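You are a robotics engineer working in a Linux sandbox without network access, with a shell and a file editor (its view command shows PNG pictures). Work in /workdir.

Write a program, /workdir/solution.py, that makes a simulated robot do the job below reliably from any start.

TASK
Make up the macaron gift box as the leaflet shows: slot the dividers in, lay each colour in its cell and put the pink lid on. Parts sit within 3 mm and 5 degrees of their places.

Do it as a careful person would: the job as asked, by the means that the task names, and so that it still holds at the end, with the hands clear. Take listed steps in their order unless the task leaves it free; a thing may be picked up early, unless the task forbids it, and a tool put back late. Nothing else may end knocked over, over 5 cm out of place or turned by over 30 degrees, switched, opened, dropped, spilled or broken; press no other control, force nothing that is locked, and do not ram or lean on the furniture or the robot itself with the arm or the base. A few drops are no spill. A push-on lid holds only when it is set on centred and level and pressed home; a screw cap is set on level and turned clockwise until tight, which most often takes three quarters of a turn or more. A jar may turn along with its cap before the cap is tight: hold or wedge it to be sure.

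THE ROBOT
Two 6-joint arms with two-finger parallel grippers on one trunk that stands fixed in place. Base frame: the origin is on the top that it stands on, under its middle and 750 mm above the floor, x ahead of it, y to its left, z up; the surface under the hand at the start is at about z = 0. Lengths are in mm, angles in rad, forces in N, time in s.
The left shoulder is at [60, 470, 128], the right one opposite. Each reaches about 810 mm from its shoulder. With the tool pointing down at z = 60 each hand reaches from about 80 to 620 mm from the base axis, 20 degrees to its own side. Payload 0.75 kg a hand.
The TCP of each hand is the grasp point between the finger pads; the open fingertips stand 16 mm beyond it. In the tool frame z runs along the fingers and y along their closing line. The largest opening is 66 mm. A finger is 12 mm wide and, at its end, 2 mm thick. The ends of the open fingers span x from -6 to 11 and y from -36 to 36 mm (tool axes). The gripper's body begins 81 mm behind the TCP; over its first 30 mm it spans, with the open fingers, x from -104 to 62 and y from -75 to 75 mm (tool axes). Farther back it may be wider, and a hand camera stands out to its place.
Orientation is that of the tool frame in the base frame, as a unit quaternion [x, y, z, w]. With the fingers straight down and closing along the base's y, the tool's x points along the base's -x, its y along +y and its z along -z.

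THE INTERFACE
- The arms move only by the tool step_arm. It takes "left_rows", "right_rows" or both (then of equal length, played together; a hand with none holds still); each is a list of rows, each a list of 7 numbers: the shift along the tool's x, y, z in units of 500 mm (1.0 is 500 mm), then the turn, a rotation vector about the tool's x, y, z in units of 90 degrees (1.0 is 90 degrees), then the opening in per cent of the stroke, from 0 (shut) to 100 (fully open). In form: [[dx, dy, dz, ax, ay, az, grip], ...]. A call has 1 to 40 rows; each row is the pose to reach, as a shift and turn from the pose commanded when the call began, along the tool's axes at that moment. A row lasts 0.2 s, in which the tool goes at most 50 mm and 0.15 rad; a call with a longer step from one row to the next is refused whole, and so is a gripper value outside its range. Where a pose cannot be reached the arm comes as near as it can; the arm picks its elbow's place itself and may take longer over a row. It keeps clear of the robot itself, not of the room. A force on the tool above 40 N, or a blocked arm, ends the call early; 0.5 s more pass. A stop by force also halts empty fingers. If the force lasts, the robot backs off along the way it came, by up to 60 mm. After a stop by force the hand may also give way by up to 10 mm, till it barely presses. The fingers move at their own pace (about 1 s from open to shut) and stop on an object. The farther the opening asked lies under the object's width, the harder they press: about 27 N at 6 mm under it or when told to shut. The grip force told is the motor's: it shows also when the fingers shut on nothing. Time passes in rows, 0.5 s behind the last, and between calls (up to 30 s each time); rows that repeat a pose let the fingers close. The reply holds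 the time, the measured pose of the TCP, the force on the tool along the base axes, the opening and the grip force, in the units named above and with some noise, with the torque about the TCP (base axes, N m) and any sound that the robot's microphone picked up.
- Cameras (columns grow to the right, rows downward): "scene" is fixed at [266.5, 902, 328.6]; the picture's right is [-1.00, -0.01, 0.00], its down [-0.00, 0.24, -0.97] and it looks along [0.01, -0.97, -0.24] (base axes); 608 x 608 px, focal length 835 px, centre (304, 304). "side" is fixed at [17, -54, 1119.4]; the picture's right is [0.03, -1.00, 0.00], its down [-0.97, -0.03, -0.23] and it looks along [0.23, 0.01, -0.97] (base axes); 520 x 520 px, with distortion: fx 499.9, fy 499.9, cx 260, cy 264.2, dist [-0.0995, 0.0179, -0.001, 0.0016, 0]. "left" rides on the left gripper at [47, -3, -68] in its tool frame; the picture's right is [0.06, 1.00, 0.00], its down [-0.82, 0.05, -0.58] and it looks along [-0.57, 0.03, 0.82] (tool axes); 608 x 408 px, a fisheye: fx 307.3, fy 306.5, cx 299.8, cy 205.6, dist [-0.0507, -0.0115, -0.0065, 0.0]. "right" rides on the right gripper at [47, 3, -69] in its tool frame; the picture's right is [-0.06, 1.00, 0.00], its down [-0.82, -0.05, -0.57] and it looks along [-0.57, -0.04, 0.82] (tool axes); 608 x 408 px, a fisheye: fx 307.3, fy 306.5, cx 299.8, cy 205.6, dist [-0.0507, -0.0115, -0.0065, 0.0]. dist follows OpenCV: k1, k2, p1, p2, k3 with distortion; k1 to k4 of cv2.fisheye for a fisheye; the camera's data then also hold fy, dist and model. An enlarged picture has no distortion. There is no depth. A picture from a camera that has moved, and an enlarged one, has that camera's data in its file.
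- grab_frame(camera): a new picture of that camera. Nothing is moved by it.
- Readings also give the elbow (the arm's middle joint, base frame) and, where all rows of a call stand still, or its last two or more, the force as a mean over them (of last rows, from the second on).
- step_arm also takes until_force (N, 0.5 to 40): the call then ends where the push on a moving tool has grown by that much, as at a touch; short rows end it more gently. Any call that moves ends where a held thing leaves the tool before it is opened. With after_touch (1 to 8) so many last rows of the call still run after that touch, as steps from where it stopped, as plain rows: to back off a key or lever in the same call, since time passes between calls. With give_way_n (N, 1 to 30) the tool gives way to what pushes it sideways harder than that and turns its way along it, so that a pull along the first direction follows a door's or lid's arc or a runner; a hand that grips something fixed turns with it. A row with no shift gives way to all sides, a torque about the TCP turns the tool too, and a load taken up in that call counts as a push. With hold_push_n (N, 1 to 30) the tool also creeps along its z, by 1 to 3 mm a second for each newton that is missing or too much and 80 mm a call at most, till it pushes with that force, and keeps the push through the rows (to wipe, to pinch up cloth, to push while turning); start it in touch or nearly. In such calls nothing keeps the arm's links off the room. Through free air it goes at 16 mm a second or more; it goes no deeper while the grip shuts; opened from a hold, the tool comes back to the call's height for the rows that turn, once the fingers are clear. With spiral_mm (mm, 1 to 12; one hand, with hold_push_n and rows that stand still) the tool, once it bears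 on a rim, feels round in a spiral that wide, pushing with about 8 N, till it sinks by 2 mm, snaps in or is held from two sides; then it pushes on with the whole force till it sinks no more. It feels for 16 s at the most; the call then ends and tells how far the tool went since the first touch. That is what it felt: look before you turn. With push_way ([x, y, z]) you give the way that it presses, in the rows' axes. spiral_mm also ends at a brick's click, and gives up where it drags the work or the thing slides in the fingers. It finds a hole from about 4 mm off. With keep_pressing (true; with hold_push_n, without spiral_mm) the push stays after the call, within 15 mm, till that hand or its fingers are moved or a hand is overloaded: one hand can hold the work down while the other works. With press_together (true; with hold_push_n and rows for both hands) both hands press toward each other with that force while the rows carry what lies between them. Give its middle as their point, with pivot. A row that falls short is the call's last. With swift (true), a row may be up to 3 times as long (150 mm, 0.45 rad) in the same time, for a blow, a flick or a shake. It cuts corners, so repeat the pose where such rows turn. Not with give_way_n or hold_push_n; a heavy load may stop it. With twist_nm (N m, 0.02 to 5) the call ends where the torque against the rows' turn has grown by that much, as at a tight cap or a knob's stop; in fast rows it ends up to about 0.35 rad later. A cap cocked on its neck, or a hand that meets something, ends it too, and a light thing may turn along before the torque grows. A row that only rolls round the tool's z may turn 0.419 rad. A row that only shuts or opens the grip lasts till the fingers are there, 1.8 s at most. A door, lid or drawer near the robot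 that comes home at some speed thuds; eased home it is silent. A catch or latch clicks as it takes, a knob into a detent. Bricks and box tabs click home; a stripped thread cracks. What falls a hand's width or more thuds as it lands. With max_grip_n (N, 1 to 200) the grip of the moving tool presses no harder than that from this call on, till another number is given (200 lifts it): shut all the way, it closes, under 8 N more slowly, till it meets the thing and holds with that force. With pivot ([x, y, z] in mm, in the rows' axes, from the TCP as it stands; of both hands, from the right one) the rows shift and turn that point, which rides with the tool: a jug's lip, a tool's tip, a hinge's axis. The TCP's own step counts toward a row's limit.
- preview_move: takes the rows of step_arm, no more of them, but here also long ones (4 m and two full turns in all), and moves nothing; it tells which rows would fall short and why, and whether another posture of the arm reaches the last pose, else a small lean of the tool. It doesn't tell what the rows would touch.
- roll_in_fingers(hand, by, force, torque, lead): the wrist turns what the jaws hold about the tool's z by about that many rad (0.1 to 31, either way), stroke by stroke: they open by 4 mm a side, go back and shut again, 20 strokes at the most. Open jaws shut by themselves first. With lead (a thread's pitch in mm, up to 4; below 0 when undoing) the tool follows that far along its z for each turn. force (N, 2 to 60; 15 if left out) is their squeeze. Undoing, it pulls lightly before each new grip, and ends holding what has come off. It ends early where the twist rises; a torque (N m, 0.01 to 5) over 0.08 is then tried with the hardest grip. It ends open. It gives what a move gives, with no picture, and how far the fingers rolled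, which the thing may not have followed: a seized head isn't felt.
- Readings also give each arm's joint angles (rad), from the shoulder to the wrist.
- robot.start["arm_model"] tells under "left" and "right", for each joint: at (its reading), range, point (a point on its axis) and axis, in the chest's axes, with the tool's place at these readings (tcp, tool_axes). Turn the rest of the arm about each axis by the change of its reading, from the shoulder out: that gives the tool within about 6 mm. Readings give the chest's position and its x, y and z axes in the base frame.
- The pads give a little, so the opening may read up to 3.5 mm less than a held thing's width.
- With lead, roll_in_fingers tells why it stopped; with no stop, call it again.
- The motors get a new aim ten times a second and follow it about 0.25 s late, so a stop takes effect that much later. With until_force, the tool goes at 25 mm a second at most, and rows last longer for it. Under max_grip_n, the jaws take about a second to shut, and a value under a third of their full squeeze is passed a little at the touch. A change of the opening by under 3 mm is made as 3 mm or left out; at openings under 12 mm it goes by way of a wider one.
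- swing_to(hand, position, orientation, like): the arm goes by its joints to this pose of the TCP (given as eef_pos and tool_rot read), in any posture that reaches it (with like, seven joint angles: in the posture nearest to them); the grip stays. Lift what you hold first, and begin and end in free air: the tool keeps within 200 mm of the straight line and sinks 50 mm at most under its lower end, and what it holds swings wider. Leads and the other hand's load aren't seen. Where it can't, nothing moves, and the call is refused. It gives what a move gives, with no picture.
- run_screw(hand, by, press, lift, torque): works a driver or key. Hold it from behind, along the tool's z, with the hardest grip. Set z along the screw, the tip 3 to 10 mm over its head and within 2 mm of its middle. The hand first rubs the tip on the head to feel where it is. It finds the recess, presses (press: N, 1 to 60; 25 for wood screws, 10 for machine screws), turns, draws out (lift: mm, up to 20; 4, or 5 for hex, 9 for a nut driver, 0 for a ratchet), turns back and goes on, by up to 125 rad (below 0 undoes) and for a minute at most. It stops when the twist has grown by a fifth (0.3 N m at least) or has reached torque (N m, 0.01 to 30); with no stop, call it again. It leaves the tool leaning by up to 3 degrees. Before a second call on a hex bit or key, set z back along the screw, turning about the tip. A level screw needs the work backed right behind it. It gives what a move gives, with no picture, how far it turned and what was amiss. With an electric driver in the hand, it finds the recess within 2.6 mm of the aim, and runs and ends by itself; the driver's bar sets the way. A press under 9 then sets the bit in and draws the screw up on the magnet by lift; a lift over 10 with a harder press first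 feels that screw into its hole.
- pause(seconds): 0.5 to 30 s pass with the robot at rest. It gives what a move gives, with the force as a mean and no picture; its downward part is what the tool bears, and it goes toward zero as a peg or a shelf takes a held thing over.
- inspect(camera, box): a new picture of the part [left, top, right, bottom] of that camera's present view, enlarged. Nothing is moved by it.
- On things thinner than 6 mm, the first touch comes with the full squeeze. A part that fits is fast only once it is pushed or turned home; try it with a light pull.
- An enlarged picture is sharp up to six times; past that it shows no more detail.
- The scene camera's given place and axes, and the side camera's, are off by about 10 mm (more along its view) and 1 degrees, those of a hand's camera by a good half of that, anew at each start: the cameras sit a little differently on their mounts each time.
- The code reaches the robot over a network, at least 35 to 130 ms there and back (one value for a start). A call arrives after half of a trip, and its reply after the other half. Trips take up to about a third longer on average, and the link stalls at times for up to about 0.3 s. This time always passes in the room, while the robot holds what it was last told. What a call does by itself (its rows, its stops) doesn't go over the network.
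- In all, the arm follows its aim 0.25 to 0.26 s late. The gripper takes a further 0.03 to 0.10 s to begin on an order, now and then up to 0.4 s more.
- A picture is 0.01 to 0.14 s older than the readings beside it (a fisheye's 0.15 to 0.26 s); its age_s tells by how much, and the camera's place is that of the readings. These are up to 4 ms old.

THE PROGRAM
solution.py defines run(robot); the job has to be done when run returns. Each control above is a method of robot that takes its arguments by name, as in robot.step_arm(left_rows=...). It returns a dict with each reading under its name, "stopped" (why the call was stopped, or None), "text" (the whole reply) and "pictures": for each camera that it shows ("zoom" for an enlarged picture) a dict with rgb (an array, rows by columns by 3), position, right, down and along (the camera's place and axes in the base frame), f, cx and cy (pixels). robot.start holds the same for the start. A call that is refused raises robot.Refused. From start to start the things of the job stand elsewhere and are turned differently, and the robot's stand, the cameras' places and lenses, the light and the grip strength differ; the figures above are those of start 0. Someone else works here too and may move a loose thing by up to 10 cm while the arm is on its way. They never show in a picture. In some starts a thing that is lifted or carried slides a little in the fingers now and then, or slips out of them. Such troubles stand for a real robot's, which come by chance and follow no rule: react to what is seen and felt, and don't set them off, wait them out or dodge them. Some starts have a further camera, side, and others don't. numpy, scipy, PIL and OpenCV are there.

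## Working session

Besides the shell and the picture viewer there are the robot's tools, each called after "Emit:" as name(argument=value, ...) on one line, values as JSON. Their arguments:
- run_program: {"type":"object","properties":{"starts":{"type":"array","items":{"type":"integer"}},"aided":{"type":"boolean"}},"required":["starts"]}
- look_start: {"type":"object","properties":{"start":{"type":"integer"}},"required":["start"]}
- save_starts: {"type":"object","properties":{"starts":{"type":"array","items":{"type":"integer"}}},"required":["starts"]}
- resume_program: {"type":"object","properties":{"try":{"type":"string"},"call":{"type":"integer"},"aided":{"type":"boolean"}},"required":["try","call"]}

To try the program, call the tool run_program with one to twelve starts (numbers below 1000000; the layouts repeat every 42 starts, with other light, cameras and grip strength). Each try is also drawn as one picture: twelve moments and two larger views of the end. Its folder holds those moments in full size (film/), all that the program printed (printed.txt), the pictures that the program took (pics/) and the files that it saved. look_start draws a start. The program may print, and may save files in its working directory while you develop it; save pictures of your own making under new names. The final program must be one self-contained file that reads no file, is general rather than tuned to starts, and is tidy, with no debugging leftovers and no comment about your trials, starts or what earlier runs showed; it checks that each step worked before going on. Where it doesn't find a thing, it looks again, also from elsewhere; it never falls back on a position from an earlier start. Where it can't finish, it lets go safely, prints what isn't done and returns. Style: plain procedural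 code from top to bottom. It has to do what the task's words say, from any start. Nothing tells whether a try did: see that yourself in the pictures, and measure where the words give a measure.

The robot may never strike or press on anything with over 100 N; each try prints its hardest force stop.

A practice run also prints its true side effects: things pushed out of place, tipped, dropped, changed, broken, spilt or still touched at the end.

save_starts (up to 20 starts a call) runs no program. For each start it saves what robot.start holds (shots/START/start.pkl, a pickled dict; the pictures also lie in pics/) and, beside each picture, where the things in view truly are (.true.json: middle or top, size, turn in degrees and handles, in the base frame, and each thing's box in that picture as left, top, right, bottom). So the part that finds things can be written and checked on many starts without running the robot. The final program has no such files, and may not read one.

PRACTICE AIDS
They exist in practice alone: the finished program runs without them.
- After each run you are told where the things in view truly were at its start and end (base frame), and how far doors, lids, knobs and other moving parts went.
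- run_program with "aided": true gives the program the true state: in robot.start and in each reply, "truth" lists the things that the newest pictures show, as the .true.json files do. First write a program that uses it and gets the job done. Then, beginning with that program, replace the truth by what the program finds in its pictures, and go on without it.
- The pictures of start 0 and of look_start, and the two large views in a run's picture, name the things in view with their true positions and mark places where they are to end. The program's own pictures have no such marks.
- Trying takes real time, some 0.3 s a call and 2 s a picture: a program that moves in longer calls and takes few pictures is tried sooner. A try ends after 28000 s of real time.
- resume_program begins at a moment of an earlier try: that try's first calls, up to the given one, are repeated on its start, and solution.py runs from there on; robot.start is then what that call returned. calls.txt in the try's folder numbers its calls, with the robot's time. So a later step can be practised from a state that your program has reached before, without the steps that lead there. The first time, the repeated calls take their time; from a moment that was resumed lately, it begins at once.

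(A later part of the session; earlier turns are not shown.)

```bash
cd /workdir && ls && cat dev/build.sh && grep -E "TROUBLE|again|cut short|no posture" runs/036_*/notes.txt | head -50; python3 tmp/t12.py 036 2>&1 | tail -15
```

```text
__pycache__
dev
old
pics
runs
shots
solution.py
src
start0
tmp
#!/bin/bash
# build.sh final | build.sh ["resume=('run',k), first='short divider 2', ..."]
cd /workdir
if [ "$1" = final ]; then cat src/*.py | grep -v '#dev$' > solution.py; else cat src/*.py dev/hook.py > solution.py; echo "_CFG.update($1)" >> solution.py; fi
python3 -m py_compile solution.py && wc -l solution.py
runs/036_start72/notes.txt:[251] cut short left None ool_rot: [-0.703, 0.71, 0.042, 0.014]
runs/036_start72/notes.txt:[251] TROUBLE the box is out of reach 
runs/036_start72/notes.txt:[252] cut short left None ol_rot: [-0.703, 0.71, 0.042, 0.014]
runs/036_start88/notes.txt:[167] again [20.37 22.24]
runs/036_start88/notes.txt:[404] cut short left stopped in row 19 (left hand): the held thing left the tool; the commanded pose is now the measured one 
runs/036_start88/notes.txt:[404] TROUBLE the blue macaron 2 slipped out of the fingers 
runs/036_start89/notes.txt:[215] cut short left stopped in row 10 (left hand): the held thing left the tool; the commanded pose is now the measured one 
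runs/036_start89/notes.txt:[215] TROUBLE the blue macaron 1 slipped out of the fingers 
runs/036_start89/notes.txt:[224] TROUBLE the blue macaron 1 is no longer where it was 
runs/036_start90/notes.txt:[281] TROUBLE the orange macaron 1 is no longer where it was 
036_start71 [(31, 438, 'right', '', array([ 457., -236.,   42.])), (39, 436, 'right', '', array([ 457., -236.,   62.])), (39, 442, 'right', 'lid', array([ 460., -232.,   60.]))]
036_start72 89
036_start84 57
036_start85 [(26, 59, 'right', 'box', array([388., -38.,  41.]))]
036_start86 83
036_start87 71
036_start89 61
036_start90 63
036_start91 [(42, 297, 'left', '', array([478.,  97.,  31.]))]
036_start92 67
036_start93 73
```

```bash
cd /workdir && wc -l src/*.py && diff -r src old/src_032 && echo same
```

```text
   99 src/a_geometry.py
  132 src/b_models.py
  235 src/c_vision.py
  280 src/d_arms.py
  357 src/e_finding.py
  648 src/f_handling.py
   80 src/z_run.py
 1831 total
same
```

```bash
cd /workdir && cat runs/036_start72/printed.txt | tail -20; grep -nE "^\[2(4[0-9]|5[0-9]|6[0-9])\]" runs/036_start72/notes.txt | cut -c1-220 | head -70; sed -n 245,262p runs/036_start72/calls.txt | cut -c1-250
```

```text
Trouble: the box is out of reach.
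The gift box is made up.
115:[242] recognise blue macaron 1 0.97 [282.96 139.37   5.96] [-1.04 -0.63  1.96]
116:[244] recognise blue macaron 1 1.0 [282.85 139.72   6.07] [-0.11  0.35  0.11]
117:[248] take blue macaron 1 39.4 [0.64 0.42 1.64]
118:[251] cut short left None ool_rot: [-0.703, 0.71, 0.042, 0.014]
126:[251] TROUBLE the box is out of reach 
127:[252] cut short left None ol_rot: [-0.703, 0.71, 0.042, 0.014]
135:[259] refine left box 0.99 [ 0.12 -0.06  0.06  0.02  0.04 -0.06]
136:[259] refine left blue macaron 1 0.98 [-0.1  -0.08  0.01 -0.   -0.   -0.  ]
137:[260] carry [ 0.45 -1.18  0.54 -0.26  0.07  0.16] 39.4
138:[265] refine left box 0.99 [ 0.06  0.2  -0.41 -0.    0.01  0.06]
139:[265] refine left blue macaron 1 0.86 [ 0.13  0.05  0.01 -0.   -0.   -0.  ]
140:[265] release [ 0.8  -0.13  1.84]
245 429.2 s step_arm
246 430.2 s step_arm
247 432.6 s step_arm
248 433.4 s step_arm
249 435.4 s step_arm
250 436.4 s step_arm
251 439.0 s step_arm
252 439.8 s step_arm
253 445.0 s step_arm
254 451.0 s step_arm
255 451.1 s grab_frame
256 458.9 s step_arm
257 458.9 s grab_frame
258 460.7 s step_arm
259 460.8 s grab_frame
260 463.1 s step_arm
261 464.5 s step_arm
262 465.5 s step_arm
```

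```bash
cd /workdir && cat src/d_arms.py src/z_run.py
```

```text
# ---------------------------------------------------------------- the arms

def set_up_arm(robot, hand):
    """Takes an arm's joints and its camera's nominal mount from what the robot tells at the start."""
    model = robot.start['arm_model'][hand]
    joints = [index for index, axis in enumerate(model['axis']) if np.any(axis)]
    axes = np.array(model['axis'], float)[joints]
    chest = np.array(robot.start['chest position'])
    tool = frame(chest + model['tcp'], Rotation.from_matrix(np.transpose(model['tool_axes'])).as_rotvec())
    mount = inverse(tool) @ camera_pose(robot.start['pictures'][hand])
    angles = np.array(model['at'])[joints]
    arms[hand] = dict(axes=axes / np.linalg.norm(axes, axis=1)[:, None], limits=np.array(model['range'])[joints],
                      points=chest + np.array(model['point'])[joints], first_angles=angles, first_tool=tool,
                      mount=mount, errors=np.zeros(16), angles=angles, moves=10, opening=FULL_GAP, load=None,
                      gap=robot.start[hand + '_finger_gap'], white=np.ones(3, np.float32), balks=[])
    arms[hand]['command'] = angles + 0.85 * droop(hand, angles)
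    add_thing(hand, hand_shape(), tool)
    for side in (-1, 1):
        add_thing(f'{hand} finger {side}', finger_shape(side), tool, hand)
    note_hand(hand)


def read_tool(hand, angles):
    """The tool's pose as the robot reads it at these joint angles, and its Jacobian."""
    arm, pose, axes, points = arms[hand], np.eye(4), [], []
    for axis, point, turn in zip(arm['axes'], arm['points'], angles - arm['first_angles']):
        axes.append(pose[:3, :3] @ axis)
        points.append(apply(pose, point))
        joint = frame(turn=axis * turn)
        joint[:3, 3] = point - joint[:3, :3] @ point
        pose = pose @ joint
    pose = pose @ arm['first_tool']
    return pose, np.c_[np.cross(axes, pose[:3, 3] - points), axes].T


def true_tool(hand, angles, errors=None):
    """The same with the arm's errors: joint offsets, sag, and a misfit at the hand."""
    errors = arms[hand]['errors'] if errors is None else errors
    sag = np.r_[0, errors[6:10], 0] * read_tool(hand, angles)[1][2] / 500
    pose, jacobian = read_tool(hand, angles + errors[:6] + sag)
    return pose @ frame(errors[10:13], errors[13:]), jacobian


def droop(hand, angles):
    """How far the commands have to lead the joints to bear the arm's own weight."""
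    levers = read_tool(hand, angles)[1][2] / 500
    return np.array([0, 0.028 * levers[1] - 0.01 * levers[2], 0.015 * levers[2], 0, 0, 0])


def solve(hand, target, angles, kinematics=true_tool):
    """The joint angles near the given ones that bring the tool to a pose, or None."""
    for _ in range(30):
        pose, jacobian = kinematics(hand, angles)
        miss = difference(pose, target)
        if np.abs(miss * (1, 1, 1, 200, 200, 200)).max() < 0.01:
            return angles
        step = np.linalg.lstsq(jacobian, miss, rcond=1e-7)[0]
        angles = angles + step / max(1, np.abs(step).max() / 0.4)
    return None


def other_hand(hand):
    return HANDS[1 - HANDS.index(hand)]


def shoulder(hand):
    return arms[hand]['points'][1]


def bearing(hand, point):
    """The heading from an arm's shoulder to a point."""
    return np.arctan2(point[1] - shoulder(hand)[1], point[0] - shoulder(hand)[0])


def posture(hand, target):
    """The joint angles for a tool pose, with the elbow up; None if that is not well within reach."""
    arm = arms[hand]
    wrist = apply(target, (0, 0, -200))
    if not 130 < np.linalg.norm((wrist - shoulder(hand))[:2]) < np.linalg.norm(wrist - shoulder(hand)) + 1 < 597:
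        return None
    outward = bearing(hand, wrist)
    seed = np.array([outward, 0.3, 1.3, 0, 1.5, wrap(outward - heading_of(target) + np.pi)])
    angles = solve(hand, target, seed * (arm['axes'][0, 2], 1, 1, 1, 1, arm['axes'][0, 2]))
    if angles is None:
        return None
    angles = wrap(angles)
    inside = np.all((angles > arm['limits'][:, 0] + 0.05) & (angles < arm['limits'][:, 1] - 0.05))
    return angles if inside and angles[2] > 0.33 and angles[4] > 0.3 else None


def elbow_jut(hand, angles):
    """How much nearer than is safe an elbow comes to the wall on the right."""
    arm = arms[hand]
    swing, tilt = (frame(turn=arm['axes'][joint] * (angles - arm['first_angles'])[joint]) for joint in (0, 1))
    elbow = shoulder(hand) + apply(swing @ tilt, arm['points'][2] - shoulder(hand))
    return max(0, room['wall'] + 93 - elbow[1])


def off_the_wall(hand, angles):
    """The same joint angles, or ones with the hand so much farther out that the elbow clears the wall."""
    pose = true_tool(hand, angles)[0]
    outward = upright((0, 0, 0), bearing(hand, pose[:3, 3]))[:3, 0]
    while elbow_jut(hand, angles) > 0:
        pose = frame((0.5 + elbow_jut(hand, angles) / 2) * outward) @ pose
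        angles, before = solve(hand, pose, angles), angles
        if angles is None:
            return before
    return angles


def crowding(target):
    """How far a hand at this pose juts toward the leaflet at the table's back, the trunk or an arm's foot."""
    corners = apply(target, [(30, 78, -85), (30, -78, -85), (-30, 78, -85), (-30, -78, -85),
                             (-135, 0, -150), (-104, 40, -85), (-104, -40, -85), (70, 0, -70)])
    x, y, z = corners.T
    leaflet = np.minimum(np.minimum(x - 0.5 * z - 430, 300 - np.abs(y)), 320 - z)
    feet = min(np.linalg.norm((corners[:4] - shoulder(hand))[:, :2], axis=1).min() for hand in HANDS)
    return max(0, leaflet.max(), (110 - np.hypot(x, y)).max(), 110 - feet)


def reachable(hand, targets):
    return all(posture(hand, target) is not None for target in targets)


def easiest(hand, options, costs=None):
    """Of several options, each a list of tool poses, the index of the one that the arm reaches most easily."""
    rated = []
    for index, option in enumerate(options):
        postures = [posture(hand, target) for target in option]
        if all(angles is not None for angles in postures):
            rolls = [arms[hand]['angles'][5]] + [angles[5] for angles in postures]
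            effort = np.abs(np.diff(rolls)).sum() + 10 * max(0, np.abs(rolls[1:]).max() - 2.4)
            squeeze = sum(map(crowding, option)) + max(elbow_jut(hand, angles) for angles in postures) / 3
            balks = sum(np.linalg.norm(difference(pose, target) * (1, 1, 0, 100, 100, 100)) < 30
                        for pose in arms[hand]['balks'] for target in option)
            rated.append((effort + squeeze + 30 * balks + (costs[index] if costs else 0), index))
    require(rated, f'the {hand} hand does not reach its work')
    return min(rated)[1]


def note_hand(hand):
    """Puts the hand, its fingers and its load where the newest readings say."""
    tool = true_tool(hand, arms[hand]['angles'])[0]
    place(hand, tool)
    for side in (-1, 1):
        things[f'{hand} finger {side}']['pose'] = tool @ frame((0, side * arms[hand]['gap'] / 2, 0))


def note_readings(reply):
    for hand, arm in arms.items():
        pose = frame(reply[hand + '_eef_pos'], Rotation.from_quat(reply[hand + '_tool_rot']).as_rotvec())
        seed = np.delete(reply[hand + '_joint angles'], 2)
        angles = solve(hand, pose, seed, read_tool)
        arm.update(angles=seed if angles is None else angles, gap=reply[hand + '_finger_gap'])
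        note_hand(hand)


def check_load(hand, reply):
    """Ends the attempt if what a hand held has slipped out."""
    name = arms[hand]['load']
    if name and ('left the tool' in (reply['stopped'] or '') or arms[hand]['gap'] < things[name]['width'] / 2):
        arms[hand]['load'] = things[name]['on'] = None
        raise RuntimeError(f'the {name} slipped out of the fingers')


def drive(robot, hand, commands, **limits):
    """Sends joint commands as rows. Returns whether all of them ran to their end."""
    arm = arms[hand]
    for first in range(0, len(commands), 40):
        back = inverse(read_tool(hand, arm['command'])[0])
        rows = [twist(back @ read_tool(hand, command)[0]) / np.repeat((500, np.pi / 2), 3)
                for command in commands[first:first + 40]]
        rows = [row.tolist() + [float(np.clip(100 * arm['opening'] / FULL_GAP, 0, 100))] for row in rows]
        reply = robot.step_arm(**{hand + '_rows': rows}, **limits)
        note_readings(reply)
        arm['command'] = commands[first:first + 40][-1]
        cut_short = reply['stopped'] or f'{hand} hand out of reach' in reply['text']
        if cut_short:
            NOTE('cut short', hand, reply['stopped'], reply['text'][-420:-130] if not reply['stopped'] else '')  #dev
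            arm.update(command=arm['angles'] + 0.5 * droop(hand, arm['angles']), moves=0)
        check_load(hand, reply)
        if cut_short:
            arm['balks'].append(things[hand]['pose'])
            return False
    return True


def move(robot, hand, target, pace=35, touching=False, **limits):
    """Moves the tool along a straight line, by at most pace mm a row. Returns whether it went all the way.

    Friction leaves each joint some play behind its command, so the command leads it by that much.
    Where the joints come to rest corrects the known command, unless the tool is touching something.
    """
    arm, goal = arms[hand], posture(hand, target)
    if goal is None:
        NOTE('no posture', hand, target[:3, 3], heading_of(target))  #dev
        return False
    start, origin = arm['angles'], things[hand]['pose'][:3, 3]
    distance = np.linalg.norm(target[:3, 3] - origin)
    turn = np.linalg.norm(difference(things[hand]['pose'], target)[3:])
    count = int(1.3 * max(distance / pace, turn / 0.1, np.abs(goal - start).max() / 0.1)) + 1
    shares = np.arange(1, count + 1) / count
    angles, commands = start, [arm['command']]
    for share in shares - 0.5 * np.sin(2 * np.pi * shares) / (2 * np.pi):
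        between = start + share * (goal - start)
        pose = true_tool(hand, between)[0]
        pose[:3, 3] = origin + share * (target[:3, 3] - origin)
        previous, angles = angles, solve(hand, pose, between)
        angles = off_the_wall(hand, between if angles is None else angles)
        command = angles + droop(hand, angles) + PLAY * np.clip((angles - previous) * count / 0.002, -1, 1)
        step = difference(read_tool(hand, commands[-1])[0], read_tool(hand, command)[0])
        parts = int(max(np.linalg.norm(step[:3]) / 46, np.linalg.norm(step[3:]) / 0.135)) + 1
        commands += list(np.linspace(commands[-1], command, parts + 1)[1:])
    if not drive(robot, hand, commands[1:] + commands[-1:], **limits):
        return False
    if not touching:
        arm['moves'] += 1
        arm['command'] = arm['command'] - max(0.06, 0.7 / arm['moves']) * np.clip(angles - arm['angles'], -0.02, 0.02)
    ERR(hand, angles, touching, distance)  #dev
    return True


def settle(robot, hand, target, tolerance=(0.8, 1.2), pace=20):
    """Moves in free air, and corrects until the tool is within a tolerance sideways and in height."""
    for _ in range(6):
        if not move(robot, hand, target, pace):
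            return False
        miss = difference(things[hand]['pose'], target)
        if np.linalg.norm(miss[:2]) < tolerance[0] and abs(miss[2]) < tolerance[1] and np.abs(miss[3:]).max() < 0.008:
            break
    return True


def set_fingers(robot, hand, opening, force=200):
    """Opens or shuts the fingers while the arm stands still. Returns the gap at which they stop."""
    arms[hand]['opening'] = opening
    drive(robot, hand, [arms[hand]['command']] * 3, max_grip_n=force)
    for _ in range(6):
        gap = arms[hand]['gap']
        drive(robot, hand, [arms[hand]['command']])
        if abs(arms[hand]['gap'] - gap) < 0.3:
            break
    return arms[hand]['gap']


def rise(robot, hand, height, pace=20):
    """Lifts the fingertips to a height, and draws them inward where that is out of reach."""
    pose = things[hand]['pose']
    climb = height - apply(pose, FINGERTIP)[2]
    outward = upright((0, 0, 0), bearing(hand, pose[:3, 3]))[:3, 0]
    for inward in range(0, 200, 10):
        target = frame(np.array((0, 0, climb)) - inward * outward) @ pose
        if climb > 1 and posture(hand, target) is not None:
            return move(robot, hand, target, pace)
    return climb <= 1


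def travel(robot, hand, target, height=75, pace=35):
    """Goes to a pose without letting the fingertips sink under a height on the way.

    The lid goes round the leaflet: it is drawn in toward the shoulder before it crosses the table.
    """
    rise(robot, hand, height)
    above = raised(target, max(0, height - apply(target, FINGERTIP)[2]))
    for end in (things[hand]['pose'], above):
        if arms[hand]['load'] == 'lid' and end[0, 3] > 360:
            outward = (end[:3, 3] - shoulder(hand)) * (1, 1, 0)
            move(robot, hand, frame(outward * (330 - end[0, 3]) / outward[0]) @ end, pace)
    if above[2, 3] > target[2, 3] + 3 and posture(hand, above) is not None:
        move(robot, hand, above, pace)
    return move(robot, hand, target, pace)


def park(robot, hand):
    """Draws a hand back to its own side of the table."""
    target = pointing(shoulder(hand) * (0, 0.9, 0) + (290, 0, 190), 0)
    if np.linalg.norm(difference(things[hand]['pose'], target)[:3]) > 30:
        travel(robot, hand, target, 110)



# ---------------------------------------------------------------- the job

def set_up(robot):
    """Starts afresh, with the things that are yet to be found far under the table."""
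    for store in (arms, things, sightings):
        store.clear()
    room.update(wall=-570, watcher='left', post=None)
    for hand in HANDS:
        set_up_arm(robot, hand)
    add_thing('box', box_shape(), UNSEEN)
    add_thing('lid', lid_shape(), UNSEEN)
    add_thing('rack', rack_shape(), UNSEEN)
    for row, name in enumerate(SEATS):
        shape = divider_shape(48.5, [0], False) if row else divider_shape(98.5, [-50, 0, 50], True)
        add_thing(name, shape, UNSEEN @ frame((0, 48 - 32 * row, 8)), 'rack')
    for name, cell in MACARONS.items():
        add_thing(name, macaron_shape(PLAN[cell]), UNSEEN)
    add_thing('black macaron', macaron_shape(FINGER), UNSEEN)


def look_round(robot, anew):
    """Calibrates both arms on the things, and notes where the macarons seem to be."""
    if anew:
        sightings.clear()
    find_wall(survey(robot, 'right', ['box', 'rack', 'lid']))
    views = survey(robot, 'left', ['box'])
    for name in [name for name in things if 'macaron' in name]:
        place(name, (candidates(views, name) + [UNSEEN])[0])
        NOTE('spot', name, things[name]['pose'][:3, 3])  #dev


def withdraw(robot):
    """Lifts both hands off the work, and draws the empty ones back. A box in the hand is set down."""
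    for hand in sorted(HANDS, key=lambda hand: things[hand]['pose'][2, 3]):
        if arms[hand]['load'] == 'box':
            put_back(robot, hand)
        if arms[hand]['load']:
            rise(robot, hand, 85, 10)
        else:
            lift_off(robot, hand)
            park(robot, hand)


def leave(robot, anew):
    """Puts back what the hands still hold, and takes them clear of the work."""
    withdraw(robot)
    for hand in HANDS:
        if arms[hand]['load']:
            put_back(robot, hand)
            park(robot, hand)


def attempt(robot, step, *arguments):
    """Does a step, and begins it anew with a fresh look where something goes wrong. Returns whether it is done."""
    for number in range(7):
        try:
            if number:
                withdraw(robot)
            step(robot, number > 0, *arguments)
            return True
        except (RuntimeError, ValueError, IndexError, cv2.error, robot.Refused) as trouble:
            print(f'Trouble: {trouble}.')
            NOTE('TROUBLE', trouble, '' if type(trouble) is RuntimeError else _tb.format_exc())  #dev
    return False


def run(robot):
    set_up(robot)
    steps = [('finding the things', look_round)]
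    steps += [(f'the {name}', slot_in, name) for name in SEATS]
    steps += [(f'the {name}', lay_macaron, name) for name in MACARONS]
    steps += [(f'the last look at the {name}', lay_macaron, name) for name in MACARONS]
    steps += [('the lid', put_lid_on)]
    while steps and attempt(robot, *steps[0][1:]):
        steps.pop(0)
    attempt(robot, leave)
    steps = steps[:1]  #dev
    print('Not done: ' + ', '.join(step[0] for step in steps) + '.' if steps else 'The gift box is made up.')
```

```bash
cd /workdir && sed -n 112,140p runs/036_start72/notes.txt | cut -c1-300; cat src/f_handling.py
```

```text
[231] take box 2.2 [-0.44 -0.56  0.17]
[233] carry [-0.94 -0.78 -0.58  0.02 -0.06 -0.08] 2.2
[234] carry [-0.2  -1.08  0.36 -0.05  0.14  0.07] 2.2
[242] recognise blue macaron 1 0.97 [282.96 139.37   5.96] [-1.04 -0.63  1.96]
[244] recognise blue macaron 1 1.0 [282.85 139.72   6.07] [-0.11  0.35  0.11]
[248] take blue macaron 1 39.4 [0.64 0.42 1.64]
[251] cut short left None ool_rot: [-0.703, 0.71, 0.042, 0.014]
right_force: [-0.2, -1.3, 0.2]
right_ft_torque: [-0.05, 0.02, -0.05]
right_finger_gap: 65.9
right_grasp_force: 0.1
right_joint angles: [1.213, 0.323, 0.0, 1.251, 0.065, 1.51, -0.353]
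right_elbow: [113.1, -328.0, 394.1]
left joints allow a turn about th
[251] TROUBLE the box is out of reach 
[252] cut short left None ol_rot: [-0.703, 0.71, 0.042, 0.014]
right_force: [-0.5, -0.8, -0.7]
right_ft_torque: [0.17, -0.02, -0.02]
right_finger_gap: 65.9
right_grasp_force: 0.1
right_joint angles: [1.211, 0.323, 0.0, 1.251, 0.065, 1.51, -0.353]
right_elbow: [113.1, -328.0, 394.1]
left joints allow a turn about th
[259] refine left box 0.99 [ 0.12 -0.06  0.06  0.02  0.04 -0.06]
[259] refine left blue macaron 1 0.98 [-0.1  -0.08  0.01 -0.   -0.   -0.  ]
[260] carry [ 0.45 -1.18  0.54 -0.26  0.07  0.16] 39.4
[265] refine left box 0.99 [ 0.06  0.2  -0.41 -0.    0.01  0.06]
[265] refine left blue macaron 1 0.86 [ 0.13  0.05  0.01 -0.   -0.   -0.  ]
[265] release [ 0.8  -0.13  1.84]


# ---------------------------------------------------------------- taking and setting down

HALF_TURNS = (upright((0, 0, 0), 0), upright((0, 0, 0), np.pi))


def tool_for(name, pose):
    """The tool pose that brings a held thing to a pose."""
    return pose @ inverse(things[name]['pose']) @ things[things[name]['on']]['pose']


def in_box(pose):
    """A pose in the box's axes, as one in the base frame."""
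    return things['box']['pose'] @ pose


def against_box(name):
    """A thing's pose in the box's axes."""
    return inverse(things['box']['pose']) @ things[name]['pose']


def has_stayed(name, pose, slack):
    """Whether a thing is still at a pose, give or take so many mm or hundredths of a rad."""
    return np.abs(difference(pose, things[name]['pose']) * (1, 1, 1, 100, 100, 100)).max() < slack


def square_up(hand, name, grip):
    """Notes that a held thing sits square between the pads."""
    miss = twist(inverse(things[hand]['pose']) @ things[name]['pose'] @ grip) * (1, 0, 1, 0, 1, 0)
    place(name, things[hand]['pose'] @ frame(miss[:3], miss[3:]) @ inverse(grip))


def drawn_back(tool, distance):
    return tool @ frame((0, 0, -distance))


def approach(robot, hand, name, grip, sight, opening):
    """Brings the open fingers up to a grip on a thing, and looks at it twice on the way. Returns the tool's goal."""
    for distance, gap, way, slack in ((55, FULL_GAP, travel, 25), (20, opening, move, 8)):
        arms[hand]['opening'], before = gap, things[name]['pose']
        require(way(robot, hand, drawn_back(before @ grip, distance)), f'the {name} is out of reach')
        require(sight() and has_stayed(name, before, slack), f'the {name} is no longer where it was')
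    return things[name]['pose'] @ grip


def grasp(robot, hand, name, grip, force, widths):
    """Shuts the fingers on a thing, and makes sure by their gap that they hold it."""
    thing, opening = things[name], arms[hand]['opening']
    gap = set_fingers(robot, hand, 0, force)
    NOTE('take', name, gap, twist(inverse(things[hand]['pose']) @ thing['pose'] @ grip)[:3])  #dev
    if not widths[0] < gap < widths[1]:
        arms[hand]['balks'].append(things[hand]['pose'])
        set_fingers(robot, hand, opening)
        raise RuntimeError(f'the fingers missed the {name}')
    thing.update(on=hand, width=gap, taken_at=thing['pose'] @ grip, touches=thing['touches'] + 1)
    arms[hand]['load'] = name
    square_up(hand, name, grip)


def take(robot, hand, name, grip, sight, opening, force, widths):
    target = approach(robot, hand, name, grip, sight, opening)
    move(robot, hand, target, 8, touching=True)
    if abs((inverse(target) @ things[hand]['pose'])[2, 3]) > 5:
        arms[hand]['balks'].append(target)
        raise RuntimeError(f'the fingers did not get down to the {name}')
    settle(robot, hand, target, (1.2, 1), 8)
    grasp(robot, hand, name, grip, force, widths)


def carry(robot, name, pose, pace=5):
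    """Moves a held thing to a pose where it may touch something."""
    move(robot, things[name]['on'], tool_for(name, pose), pace, touching=True)
    NOTE('carry', twist(inverse(pose) @ things[name]['pose']) * (1, 1, 1, 57.3, 57.3, 57.3), arms[things[name]['on']]['gap'])  #dev


def lift_off(robot, hand):
    """Draws the empty fingers clear of the work and opens them."""
    height = apply(things[hand]['pose'], FINGERTIP)[2]
    if height < 120 and not move(robot, hand, drawn_back(things[hand]['pose'], 25), 10):
        rise(robot, hand, height + 25, 10)
    arms[hand]['opening'] = FULL_GAP
    rise(robot, hand, 85)


def let_go(robot, name, opening):
    hand = things[name]['on']
    arms[hand]['load'] = things[name]['on'] = None
    set_fingers(robot, hand, opening)
    lift_off(robot, hand)


def put_back(robot, hand):
    """Sets what a hand holds down where it took it."""
    name = arms[hand]['load']
    travel(robot, hand, raised(things[name]['taken_at'], 30))
    move(robot, hand, things[name]['taken_at'], 6, touching=True)
    let_go(robot, name, arms[hand]['gap'] + 12)


def bring_over_box(robot, name, pose):
    """Carries a held thing to a pose in the box's axes, and makes sure that the box is still there."""
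    hand, before = things[name]['on'], things['box']['pose']
    require(travel(robot, hand, tool_for(name, in_box(pose)), 70, 25), 'the box is out of reach')
    require(look(robot, hand, 'box') and has_stayed('box', before, 20), 'the box has moved')


def finger_space(name, tool, opening):
    """How far the open fingers and the hand at a pose are from the table and from all things but one."""
    points = np.r_[outline('left finger 1', frame((0, opening / 2, 0))), [(-104, 75, -81), (62, 75, -81)]]
    points = apply(tool, np.r_[points, points * (1, -1, 1)])
    gaps = [points[:, 2].min()]
    for other in set(things) - set(family('left') + family('right') + [name]):
        planes, within = things[other]['shape']['planes'], apply(inverse(things[other]['pose']), points)
        gaps.append((planes[..., :3] @ within.T + planes[..., 3:]).max(1).min())
    return min(gaps)


def free_room(robot, hand, masks=()):
    """Looks over the table. Returns how far each point of the grid is from all things but the masking ones."""
    colours, seen = mosaic(sweep(robot, hand, 0, (180, 300, 420)), 11, masks)
    taken = (seen & (likeness(colours, TABLE) < 0.2)).astype(np.uint8)
    return 4 * cv2.distanceTransform(1 - cv2.morphologyEx(taken, cv2.MORPH_OPEN, np.ones((3, 3))), cv2.DIST_L2, 5)


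def room_round(points, spaces):
    """How far some points are from the nearest thing on a map of the free room."""
    return spaces[tuple(((points[:, :2] - GRID[0, 0]) / 4).round().astype(int).T)].min()


def tip_over(robot, name):
    """Carries a thing that is held on edge to a free spot, leans it there and lets it sink onto its face."""
    hand, pose = things[name]['on'], frame(-middle_of(name)) @ things[name]['pose']
    face = pose[:3, np.ptp(outline(name, frame()), axis=0).argmin()]
    face = face if face[2] > 0 else -face
    hinge = np.cross(face, (0, 0, 1))
    pose = frame(turn=max(0, 0.55 - np.arcsin(face[2])) * hinge / (np.linalg.norm(hinge) + 1e-9)) @ pose
    pose = raised(pose, 2 - outline(name, pose)[:, 2].min())
    spaces = free_room(robot, hand)
    poses = [upright((x, y, 0), heading) @ pose for x, y, heading in
             product(range(180, 420, 30), range(-240, 250, 30), np.arange(8) * np.pi / 4)]
    poses.sort(key=lambda pose: np.linalg.norm((pose[:3, 3] - shoulder(hand))[:2]) / 20
               - min(45, room_round(outline(name, pose), spaces)))
    tools = [tool_for(name, pose) for pose in poses[:120]]
    costs = [rank / 10 + max(0, 5 - finger_space(name, tool, FULL_GAP / 2)) for rank, tool in enumerate(tools)]
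    tool = tools[easiest(hand, [[raised(tool, 60), tool] for tool in tools], costs)]
    NOTE('tip over', name, tool[:3, 3], tool[2, :3])  #dev
    require(travel(robot, hand, raised(tool, 25), pace=20), f'there is no place to lay the {name} down')
    move(robot, hand, tool, 6, touching=True)
    let_go(robot, name, arms[hand]['gap'] + 10)


def clearance(tool, other):
    """The room between two hands."""
    low, high = np.array((-135, -78, -200)), np.array((70, 78, -50))
    points = np.stack(np.meshgrid(*np.linspace(low, high, 5).T), -1).reshape(-1, 3)
    points = apply(inverse(other) @ tool, np.r_[points, [(0, 36, 16), (0, -36, 16)]])
    return np.linalg.norm(points - np.clip(points, low, high), axis=1).min()


def post_watcher(robot, hand, work):
    """Puts the other hand where it sees the box from a corner, clear of a hand's working pose."""
    box, watcher = things['box']['pose'], other_hand(hand)
    aims = [box @ turn @ upright((0, 0, 0), corner) for corner in (0.6, 0.85, -0.85, -0.6) for turn in HALF_TURNS]
    posts = [pointing(apply(aim, (-back, 0, 90)), heading_of(aim), 0.3) for aim in aims for back in (240, 280, 320)]
    costs = [max(0, 50 - clearance(post, work)) + np.linalg.norm((post - box)[:3, 3]) / 100 for post in posts]
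    post = posts[easiest(watcher, [[post] for post in posts], costs)]
    if np.abs(difference(things[watcher]['pose'], post) * (1, 1, 1, 200, 200, 200)).max() > 20:
        if clearance(things[hand]['pose'], post) < 150:
            park(robot, hand)
        travel(robot, watcher, post, 100)
    room.update(watcher=watcher, post=None)


def watch(robot, name, slack, least=0.55):
    """Lets the watching camera measure where a thing is against the box. Returns whether it saw both.

    The box tells where that camera truly is, which is kept for its next pictures from the same post.
    """
    watcher, unsure = room['watcher'], (12, 12, 12, 0.03, 0.03, 0.04)
    if room['post'] is not None:
        place(watcher, room['post'])
        unsure = (5, 5, 1, 0.005, 0.005, 0.03)
    view = enlarged_view(robot, watcher, apply(things['box']['pose'], (0, 0, 25)), 130)
    box, share = fit(view, 'box', unsure, along=[name])
    NOTE('watch box', round(share, 2), difference(things['box']['pose'], box) * (1, 1, 1, 57.3, 57.3, 57.3))  #dev
    if share < 0.55:
        return False
    change = things['box']['pose'] @ inverse(box)
    room['post'] = change @ things[watcher]['pose']
    place(watcher, room['post'])
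    return refine(dict(view, pose=change @ view['pose']), name, slack, least)


# ---------------------------------------------------------------- the box

def stretch(box, hand):
    """How far an arm has to reach for its remaining work in a box that stands at a pose."""
    aside = 50 if any(things[name]['on'] != 'box' for name in SEATS) else 0
    spots = [cell + (0,) for cell in PLAN] if hand == 'left' else [(-aside, 0, 0), (aside, 0, 0)]
    return np.linalg.norm((apply(box, spots) - shoulder(hand))[:, :2], axis=1).max()


def leeway(box):
    """How far a box may shift and still be within the reach of both arms, with room for the hands by the trunk."""
    nearest = np.linalg.norm(apply(box, [cell + (0,) for cell in PLAN])[:, :2], axis=1).min()
    return min(562 - max(stretch(box, hand) for hand in HANDS), nearest - 112)


def empty_cells():
    return [cell for cell in PLAN if cell not in map(cell_round, MACARONS)]


def places_for_box(spaces):
    """Free places where both arms reach the box, the best first."""
    now = things['box']['pose']
    footprint = list(product(np.linspace(-106, 106, 27), np.linspace(-56, 56, 15), [0]))
    rated = []
    for x, y, heading in product(range(170, 330, 10), range(-60, 100, 5), np.arange(0, np.pi, np.pi / 18)):
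        pose = nearest_turn(upright((x, y, 0), heading), now, 2)
        spare = leeway(pose)
        free = room_round(apply(pose, footprint), spaces)
        if free > 4 and spare > 2:
            cramp = max(0, 30 - free) + max(0, 12 - free) + max(0, 22 - spare) + max(0, 10 - spare)
            reach = max(535, stretch(pose, 'left'), stretch(pose, 'right') + 15)
            way = np.abs(difference(now, pose)) @ (0.01, 0.01, 0, 0, 0, 2)
            rated.append((cramp + reach / 2 + way, pose))
    return [pose for _, pose in sorted(rated, key=lambda entry: entry[0])]


def plan_box_move(hands, spaces):
    """One of some hands, its grip on a long wall beside an empty cell, and a better place for the box."""
    now = things['box']['pose']
    grips = [pointing((x, 50.5 * np.sign(y), RIM - 13), heading) for x, y in empty_cells() for heading in (0, np.pi)]
    for goal in places_for_box(spaces)[:60:10]:
        for hand in hands:
            plans = [(hand, grip, goal @ turn) for grip in grips for turn in HALF_TURNS]
            options = [[raised(now @ grip, 55), raised(end @ grip, 55)] for _, grip, end in plans]
            if any(reachable(hand, option) for option in options):
                return plans[easiest(hand, options, [abs(grip[0, 3]) / 20 for _, grip, _ in plans])]
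    raise RuntimeError('the box cannot be brought within reach')


def bring_box_within_reach(robot):
    """Carries the box by a wall to where both arms reach into it, unless they do already or it is full."""
    if leeway(things['box']['pose']) > 0 or not empty_cells():
        return
    hands = sorted((hand for hand in HANDS if not arms[hand]['load']),
                   key=lambda hand: np.linalg.norm(things['box']['pose'][:3, 3] - shoulder(hand)))
    park(robot, other_hand(hands[0]))
    hand, grip, goal = plan_box_move(hands, free_room(robot, hands[0], family('box')))
    NOTE('box move', hand, things['box']['pose'][:3, 3], goal[:3, 3], np.degrees(heading_of(goal)).round(), leeway(goal))  #dev
    park(robot, other_hand(hand))
    take(robot, hand, 'box', grip, lambda: look(robot, hand, 'box'), 22, 200, (0.7, 5))
    rise(robot, hand, 55, 10)
    carry(robot, 'box', raised(goal, 42), 20)
    carry(robot, 'box', raised(goal, -1), 8)
    let_go(robot, 'box', 22)
    find(robot, hand, 'box')
    require(leeway(things['box']['pose']) > 0, 'the box is still out of reach')


# ---------------------------------------------------------------- the dividers

SEATS = {'long divider': upright((0, 0, FLOOR), 0), 'short divider 1': upright((0, 0, FLOOR), np.pi / 2),
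         'short divider 2': upright((50, 0, FLOOR), np.pi / 2), 'short divider 3': upright((-50, 0, FLOOR), np.pi / 2)}
DIVIDER_GRIP = pointing((-22, 0, DIVIDER_HEIGHT - 11), 0)


def pitched(name, seat, inboard, height, slope):
    """A divider's pose in the box: its near end so far from the wall and over the rim, its far end higher by slope."""
    half = half_length(name)
    near_end = frame((inboard - half - 0.5, 0, RIM - FLOOR + height), (0, -slope / (2 * half), 0))
    return seat @ near_end @ frame((half, 0, 0))
< truncated lines 304-367 >
...opening)
        settle(robot, hand, drawn_back(target, 9), pace=8)
        move(robot, hand, target, 3, touching=True)
        move(robot, hand, things[hand]['pose'], touching=True)
        grasp(robot, hand, name, grip, 8, (19, 26))
    move(robot, hand, drawn_back(things[hand]['pose'], 20), 5, touching=True)
    rise(robot, hand, 75, 10)
    if upside_down:
        tip_over(robot, name)


def hand_over(robot, name):
    """Tilts a divider that is held by its edges toward the other hand, which takes it by its faces."""
    giver, thing = things[name]['on'], things[name]
    taker = other_hand(giver)

    def sight(hand=taker, slack=(2, 3, 0.3, 0.02, 0.002, 0.02), least=0.4):
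        return refine(take_view(robot, hand), name, slack, least)

    require(sight(giver, (3, 3, 3, 0.08, 0.08, 0.03), 0.3), f'the {name} is not to be seen in the fingers')
    within = inverse(thing['pose']) @ things[giver]['pose']
    if within[0, 3] < 0:
        place(name, thing['pose'] @ HALF_TURNS[1])
    lean = np.sign(within[0, 3] * within[1, 3]) * np.pi / 4
    poses = [upright((300, y, 95), heading + turn) @ frame(turn=(lean, 0, 0))
             for y in (-130, -60, 0) for heading in (0.2, 0, -0.2) for turn in (0, np.pi)]
    poses = [pose for pose in poses if pose[1, 2] * shoulder(taker)[1] > 0 and reachable(giver, [tool_for(name, pose)])]
    options = [[drawn_back(pose @ DIVIDER_GRIP, 55), pose @ DIVIDER_GRIP] for pose in poses]
    pose = poses[easiest(taker, options, [pose[1, 3] / 40 for pose in poses])]
    park(robot, taker)
    require(travel(robot, giver, tool_for(name, pose), 85, 20), f'the {giver} hand does not reach the other')
    travel(robot, taker, thing['pose'] @ frame((0, 60 * np.sign(lean), 0)) @ drawn_back(DIVIDER_GRIP, 100))
    require(sight(taker, (8, 8, 8, 0.06, 0.06, 0.06), 0.55), f'the {name} is not to be seen')
    take(robot, taker, name, DIVIDER_GRIP, sight, 14, 200, (0.35, 4))
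    arms[giver]['load'] = None
    thing['taken_at'] = raised(in_box(SEATS[name]), RIM - FLOOR) @ DIVIDER_GRIP
    set_fingers(robot, giver, 36)
    lift_off(robot, giver)
    park(robot, giver)


def line_up_divider(robot, name, seat):
    """Holds a divider just over its slot, and measures it there from above and from the side."""
    hand, ready = things[name]['on'], pitched(name, seat, 2.3, 7, 13)
    for _ in range(3):
        move(robot, hand, tool_for(name, in_box(ready)), 15)
        square_up(hand, name, DIVIDER_GRIP)
        require(refine(take_view(robot, hand), 'box', (3, 3, 1, 0.005, 0.005, 0.02)), 'the box has moved')
        require(watch(robot, name, (5, 0.3, 5, 0.005, 0.08, 0.003)), f'the {name} is not to be seen in the fingers')
        if np.abs(twist(inverse(ready) @ against_box(name)) * (1, 1, 1, 50, 100, 100)).max() < 3:
            return True
    return False


def feed_divider(robot, name, seat):
    """Dips a divider's near end between its ribs and keeps it against the wall while the far end follows.

    The box slides along a little. It is drawn away from its middle, so that it doesn't turn.
    """
    loose, inside = (4, 0.7, 5, 0.01, 0.08, 0.01), RIM - FLOOR - 2.5
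    carry(robot, name, in_box(pitched(name, seat, 2.3, -6, 13)))
    if end_heights(name)[0] > inside:
        return False
    outward = apply(seat, (-half_length(name), 0, -FLOOR)) / half_length(name)
    for _ in range(2):
        for draw, slope in ((1.5, 12), (5, 1)):
            carry(robot, name, in_box(frame(draw * outward) @ pitched(name, seat, -0.5, -6, slope)), 1.5)
        view = take_view(robot, things[name]['on'])
        if not (refine(view, 'box', (4, 4, 1, 0.005, 0.005, 0.02)) and watch(robot, name, loose)):
            return False
        NOTE('fed', end_heights(name))  #dev
        if end_heights(name).max() < inside:
            break
    else:
        return False
    for depth in (1.5, 4):
        carry(robot, name, raised(in_box(seat), -depth))
        watch(robot, name, loose, 0.25)
        if end_heights(name).max() < 2.3:
            return True
    return False


def slot_in(robot, anew, name):
    for _ in range(2):
        if things[name]['on'] is None:
            pick_up_divider(robot, name)
    require(things[name]['on'], f'the {name} is upside down')
    if things[name]['on'] in HANDS and things[name]['width'] > 10:
        hand_over(robot, name)
    hand = 'left' if things[name]['on'] == 'left' else 'right'
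    if anew:
        find(robot, hand, 'box')
    bring_box_within_reach(robot)
    if anew and things[name]['on'] == 'rack':
        find(robot, 'right', 'rack', UNSURE)
    seats = [SEATS[name] @ turn for turn in HALF_TURNS]
    ways = [[pitched(name, seat, 48.5 - half_length(name), 45, 13), pitched(name, seat, 2.3, 20, 13)] for seat in seats]
    choice = easiest(hand, [[in_box(pose) @ DIVIDER_GRIP for pose in way] for way in ways])
    seat, (over, near) = seats[choice], ways[choice]
    post_watcher(robot, hand, in_box(near) @ DIVIDER_GRIP)
    if things[name]['on'] == 'rack':
        fetch_divider(robot, name, in_box(over) @ DIVIDER_GRIP)
    bring_over_box(robot, name, over)
    for _ in range(4):
        if line_up_divider(robot, name, seat) and feed_divider(robot, name, seat):
            break
        NOTE('again', end_heights(name))  #dev
        rise(robot, hand, 55, 8)
    else:
        raise RuntimeError(f'the {name} did not go in')
    let_go(robot, name, 14)
    require(watch(robot, name, (2, 0.5, 4, 0.01, 0.04, 0.005), 0.25), f'the {name} is not to be seen in its slot')
    NOTE('left at', end_heights(name))  #dev
    require(end_heights(name).max() < 2.5, f'the {name} stands too high')
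    place(name, in_box(seat))
    things[name]['on'] = 'box'
    look(robot, hand, 'box')


# ---------------------------------------------------------------- the macarons

MACARONS = {f'{COLOUR_NAMES[colour]} macaron {1 + (cell[1] < 0)}': cell for cell, colour in PLAN.items()}
MACARON_GRIP = pointing((0, 0, MACARON_HEIGHT - 11.5), 0)
DIAGONALS = np.pi / 4 * np.array((1, 5, 3, 7))


def off_centre(name, cell):
    """How far a macaron is from the middle of a cell's floor."""
    return against_box(name)[:3, 3] - (cell + (FLOOR,))


def cell_round(name):
    """The cell in which a macaron lies, if any."""
    return next((cell for cell in PLAN if np.linalg.norm(off_centre(name, cell)) < 12), None)


def finger_room(name, tool):
    """How near the fingers come to the box and the other macarons when they stand open round one."""
    tips = apply(tool, [(3, -31, 16), (3, 31, 16)])
    others = [thing['pose'][:2, 3] for other, thing in things.items() if 'macaron' in other and other != name]
    outside = np.abs(apply(inverse(things['box']['pose']), tips)[:, :2]) - (102, 52)
    return min(np.linalg.norm(tips[:, None, :2] - others, axis=2).min() - 20, outside.max(1).min())


def measure_macaron(robot, name, slack):
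    """Measures a macaron and the box in one picture. Returns whether both are about where expected."""
    view = take_view(robot, 'left')
    return refine(view, 'box', (4, 4, 2, 0.005, 0.005, 0.02)) and refine(view, name, slack + LEVEL, 0.3)


def nudge_macaron(robot, name, cell):
    """Shuts the fingers loosely on a macaron along a diagonal of its cell, which slides it to the middle."""
    headings = DIAGONALS[2:] if np.prod(off_centre(name, cell)[:2]) > 0 else DIAGONALS[:2]
    grips = [pointing(cell + (RIM - 1.5,), heading) for heading in headings]
    grip = grips[easiest('left', [[raised(in_box(grip), 20)] for grip in grips])]
    arms['left']['opening'] = 47
    travel(robot, 'left', raised(in_box(grip), 15))
    for _ in range(2):
        require(measure_macaron(robot, name, (3, 3, 0.3)), f'the {name} is no longer where it was')
        settle(robot, 'left', in_box(grip), (0.7, 1.2), 5)
    set_fingers(robot, 'left', 40.5, 3)
    set_fingers(robot, 'left', 46)
    lift_off(robot, 'left')
    place(name, in_box(frame(cell + (FLOOR,))))


def centre_macaron(robot, name, cell):
    """Sees to it that a macaron lies flat in the middle of a cell."""
    for _ in range(4):
        require(measure_macaron(robot, name, (3, 3, 0.3)), f'the {name} is not to be seen in its cell')
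        NOTE('lies', cell, off_centre(name, cell))  #dev
        if np.linalg.norm(off_centre(name, cell)) < 1.9:
            return
        nudge_macaron(robot, name, cell)
    raise RuntimeError(f'the {name} is not in the middle of its cell')


def fetch_macaron(robot, name, work):
    """Takes a macaron with the fingers clear of its neighbours, or in two corners if it fell into a cell."""
    cell, headings, opening = cell_round(name), np.arange(24) * np.pi / 12, 56
    if cell:
        centre_macaron(robot, name, cell)
        headings, opening = heading_of(things['box']['pose']) + DIAGONALS, 46
    poses = [upright(things[name]['pose'][:3, 3], heading) for heading in headings]
    options = [[raised(pose @ MACARON_GRIP, 55), pose @ MACARON_GRIP, work] for pose in poses]
    costs = [2 * np.clip(14 - finger_room(name, option[0]), 0, 20) for option in options]
    place(name, poses[easiest('left', options, costs)])
    take(robot, 'left', name, MACARON_GRIP, lambda: look(robot, 'left', name), opening, 3, (36, 43))
    rise(robot, 'left', 62, 10)


def lay_macaron_flat(robot, name):
    """Takes a macaron that leans or stands on its edge where the fingers have room, and tips it over."""
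    study(robot, 'left', name)
    pose, points = things[name]['pose'], outline(name, things[name]['pose'])
    turns = np.arange(16) * np.pi / 8
    tools = [pointing(middle_of(name) - (0, 0, 1), np.arctan2(pose[1, 2], pose[0, 2]) + turn) for turn in turns]
    openings = [np.ptp(points @ tool[:3, 1]) + 6 for tool in tools]
    costs = [10 * max(0, 2 - finger_space(name, tool, opening)) + 8 * abs(np.sin(2 * turn))
             for tool, opening, turn in zip(tools, openings, turns)]
    choice = easiest('left', [[raised(tool, 55), tool] for tool in tools], costs)
    NOTE('plan', turns[choice], openings[choice], costs[choice])  #dev
    take(robot, 'left', name, inverse(pose) @ tools[choice],
         lambda: refine(take_view(robot, 'left'), name, (3, 3, 2, 0.03, 0.03, 0.01), 0.3),
         openings[choice], 3, (20, 46))
    rise(robot, 'left', 75, 10)
    tip_over(robot, name)
    find(robot, 'left', name)


def lower_macaron(robot, name, seat):
    """Lowers a macaron into its cell, with the fingers in two of the corners."""
    cell = MACARONS[name]
    bring_over_box(robot, name, raised(seat, 75))
    move(robot, 'left', tool_for(name, raised(in_box(seat), 33)), 15)
    require(measure_macaron(robot, name, (5, 0.5, 5)), f'the {name} is not to be seen over its cell')
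    carry(robot, name, raised(in_box(seat), 12))
    for _ in range(3):
        settle(robot, 'left', tool_for(name, raised(in_box(seat), 1.5)), (0.8, 1.2), 5)
        require(measure_macaron(robot, name, (2, 0.5, 2)), f'the {name} is not to be seen in its cell')
        NOTE('release', off_centre(name, cell))  #dev
        if np.linalg.norm(off_centre(name, cell)[:2]) < 1.2 and off_centre(name, cell)[2] < 3.5:
            break
    require(off_centre(name, cell)[2] < 6, f'the {name} did not go into its cell')
    let_go(robot, name, 44)
    place(name, in_box(seat))


def lay_macaron(robot, anew, name):
    """Lays a macaron in its cell or, if it lies there already, makes sure that it does so well."""
    cell = MACARONS[name]
    park(robot, 'right')
    if anew:
        find(robot, 'left', 'box')
    if (anew or is_unseen(name)) and things[name]['on'] != 'left':
        things[name]['on'] = None
        find(robot, 'left', name)
        if abs(things[name]['pose'][2, 2]) < 0.97:
            lay_macaron_flat(robot, name)
    bring_box_within_reach(robot)
    seats = [upright(cell + (FLOOR,), heading) for heading in DIAGONALS]
    works = [[raised(in_box(seat) @ MACARON_GRIP, 66)] for seat in seats]
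    choice = easiest('left', works)
    if things[name]['on'] == 'left':
        lower_macaron(robot, name, seats[choice])
    elif cell_round(name) != cell:
        fetch_macaron(robot, name, works[choice][0])
        lower_macaron(robot, name, seats[choice])
    else:
        travel(robot, 'left', works[choice][0])
    things[name]['on'] = 'box'
    centre_macaron(robot, name, cell)


# ---------------------------------------------------------------- the lid

LID_GRIP = pointing((0, 0, LID_HEIGHT + 3.5), np.pi / 2)
LID_SLACK = (5, 5, 5, 0.04, 0.04, 0.04)


def lid_offsets(seat):
    """How far the lid's lower corners are from their places: the most sideways, and the most in height."""
    corners = np.array([(x, y, 0) for x in (-105, 105) for y in (-55, 55)])
    misses = apply(inverse(seat) @ against_box('lid'), corners) - corners
    return np.abs(misses[:, :2]).max(), misses[:, 2].max()


def lid_sits(robot, seat):
    """Whether the left camera sees the lid all the way down on the box."""
    seen = watch(robot, 'lid', LID_SLACK)
    NOTE('lid', np.array(lid_offsets(seat)))  #dev
    return seen and lid_offsets(seat)[0] < 6 and lid_offsets(seat)[1] < 3


def fetch_lid(robot, work, slack):
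    options = [[raised(things['lid']['pose'] @ turn @ LID_GRIP, 55), work] for turn in HALF_TURNS]
    place('lid', things['lid']['pose'] @ HALF_TURNS[easiest('right', options)])
    take(robot, 'right', 'lid', LID_GRIP, lambda: look(robot, 'right', 'lid', slack), 40, 200, (8, 25))
    rise(robot, 'right', 85, 10)


def put_lid_on(robot, anew):
    if anew and things['lid']['on'] != 'right':
        find(robot, 'right', 'lid', UNSURE)
    covered = things['lid']['on'] != 'right' and np.linalg.norm(against_box('lid')[:2, 3]) < 105
    if anew and not covered:
        find(robot, 'left', 'box')
    seats = [frame((0, 0, PLINTH)) @ turn for turn in HALF_TURNS]
    works = [[raised(in_box(seat) @ LID_GRIP, 45)] for seat in seats]
    choice = easiest('right', works)
    seat, work = seats[choice], works[choice][0]
    post_watcher(robot, 'right', work)
    if covered and lid_sits(robot, nearest_turn(seat, against_box('lid'), 2)):
        return
    if things['lid']['on'] != 'right':
        fetch_lid(robot, work, ASKEW if anew else RESTING)
    require(travel(robot, 'right', tool_for('lid', raised(in_box(seat), 42)), 80, 25), 'the box is out of reach')
    for _ in range(4):
        require(watch(robot, 'lid', LID_SLACK), 'the lid and the box are not both to be seen')
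        NOTE('lid', np.array(lid_offsets(seat)))  #dev
        if lid_offsets(seat)[0] < 1.6 and lid_offsets(seat)[1] < 34:
            break
        settle(robot, 'right', tool_for('lid', raised(in_box(seat), 29)), pace=10)
    for height in (12, -2, -10, 0):
        carry(robot, 'lid', raised(in_box(seat), height))
        watch(robot, 'lid', LID_SLACK)
        NOTE('lid', np.array(lid_offsets(seat)))  #dev
        require(lid_offsets(seat)[1] < max(height, 0) + 6, 'the lid caught on the rim')
    let_go(robot, 'lid', 34)
    require(lid_sits(robot, seat), 'the lid does not sit on the box')
```

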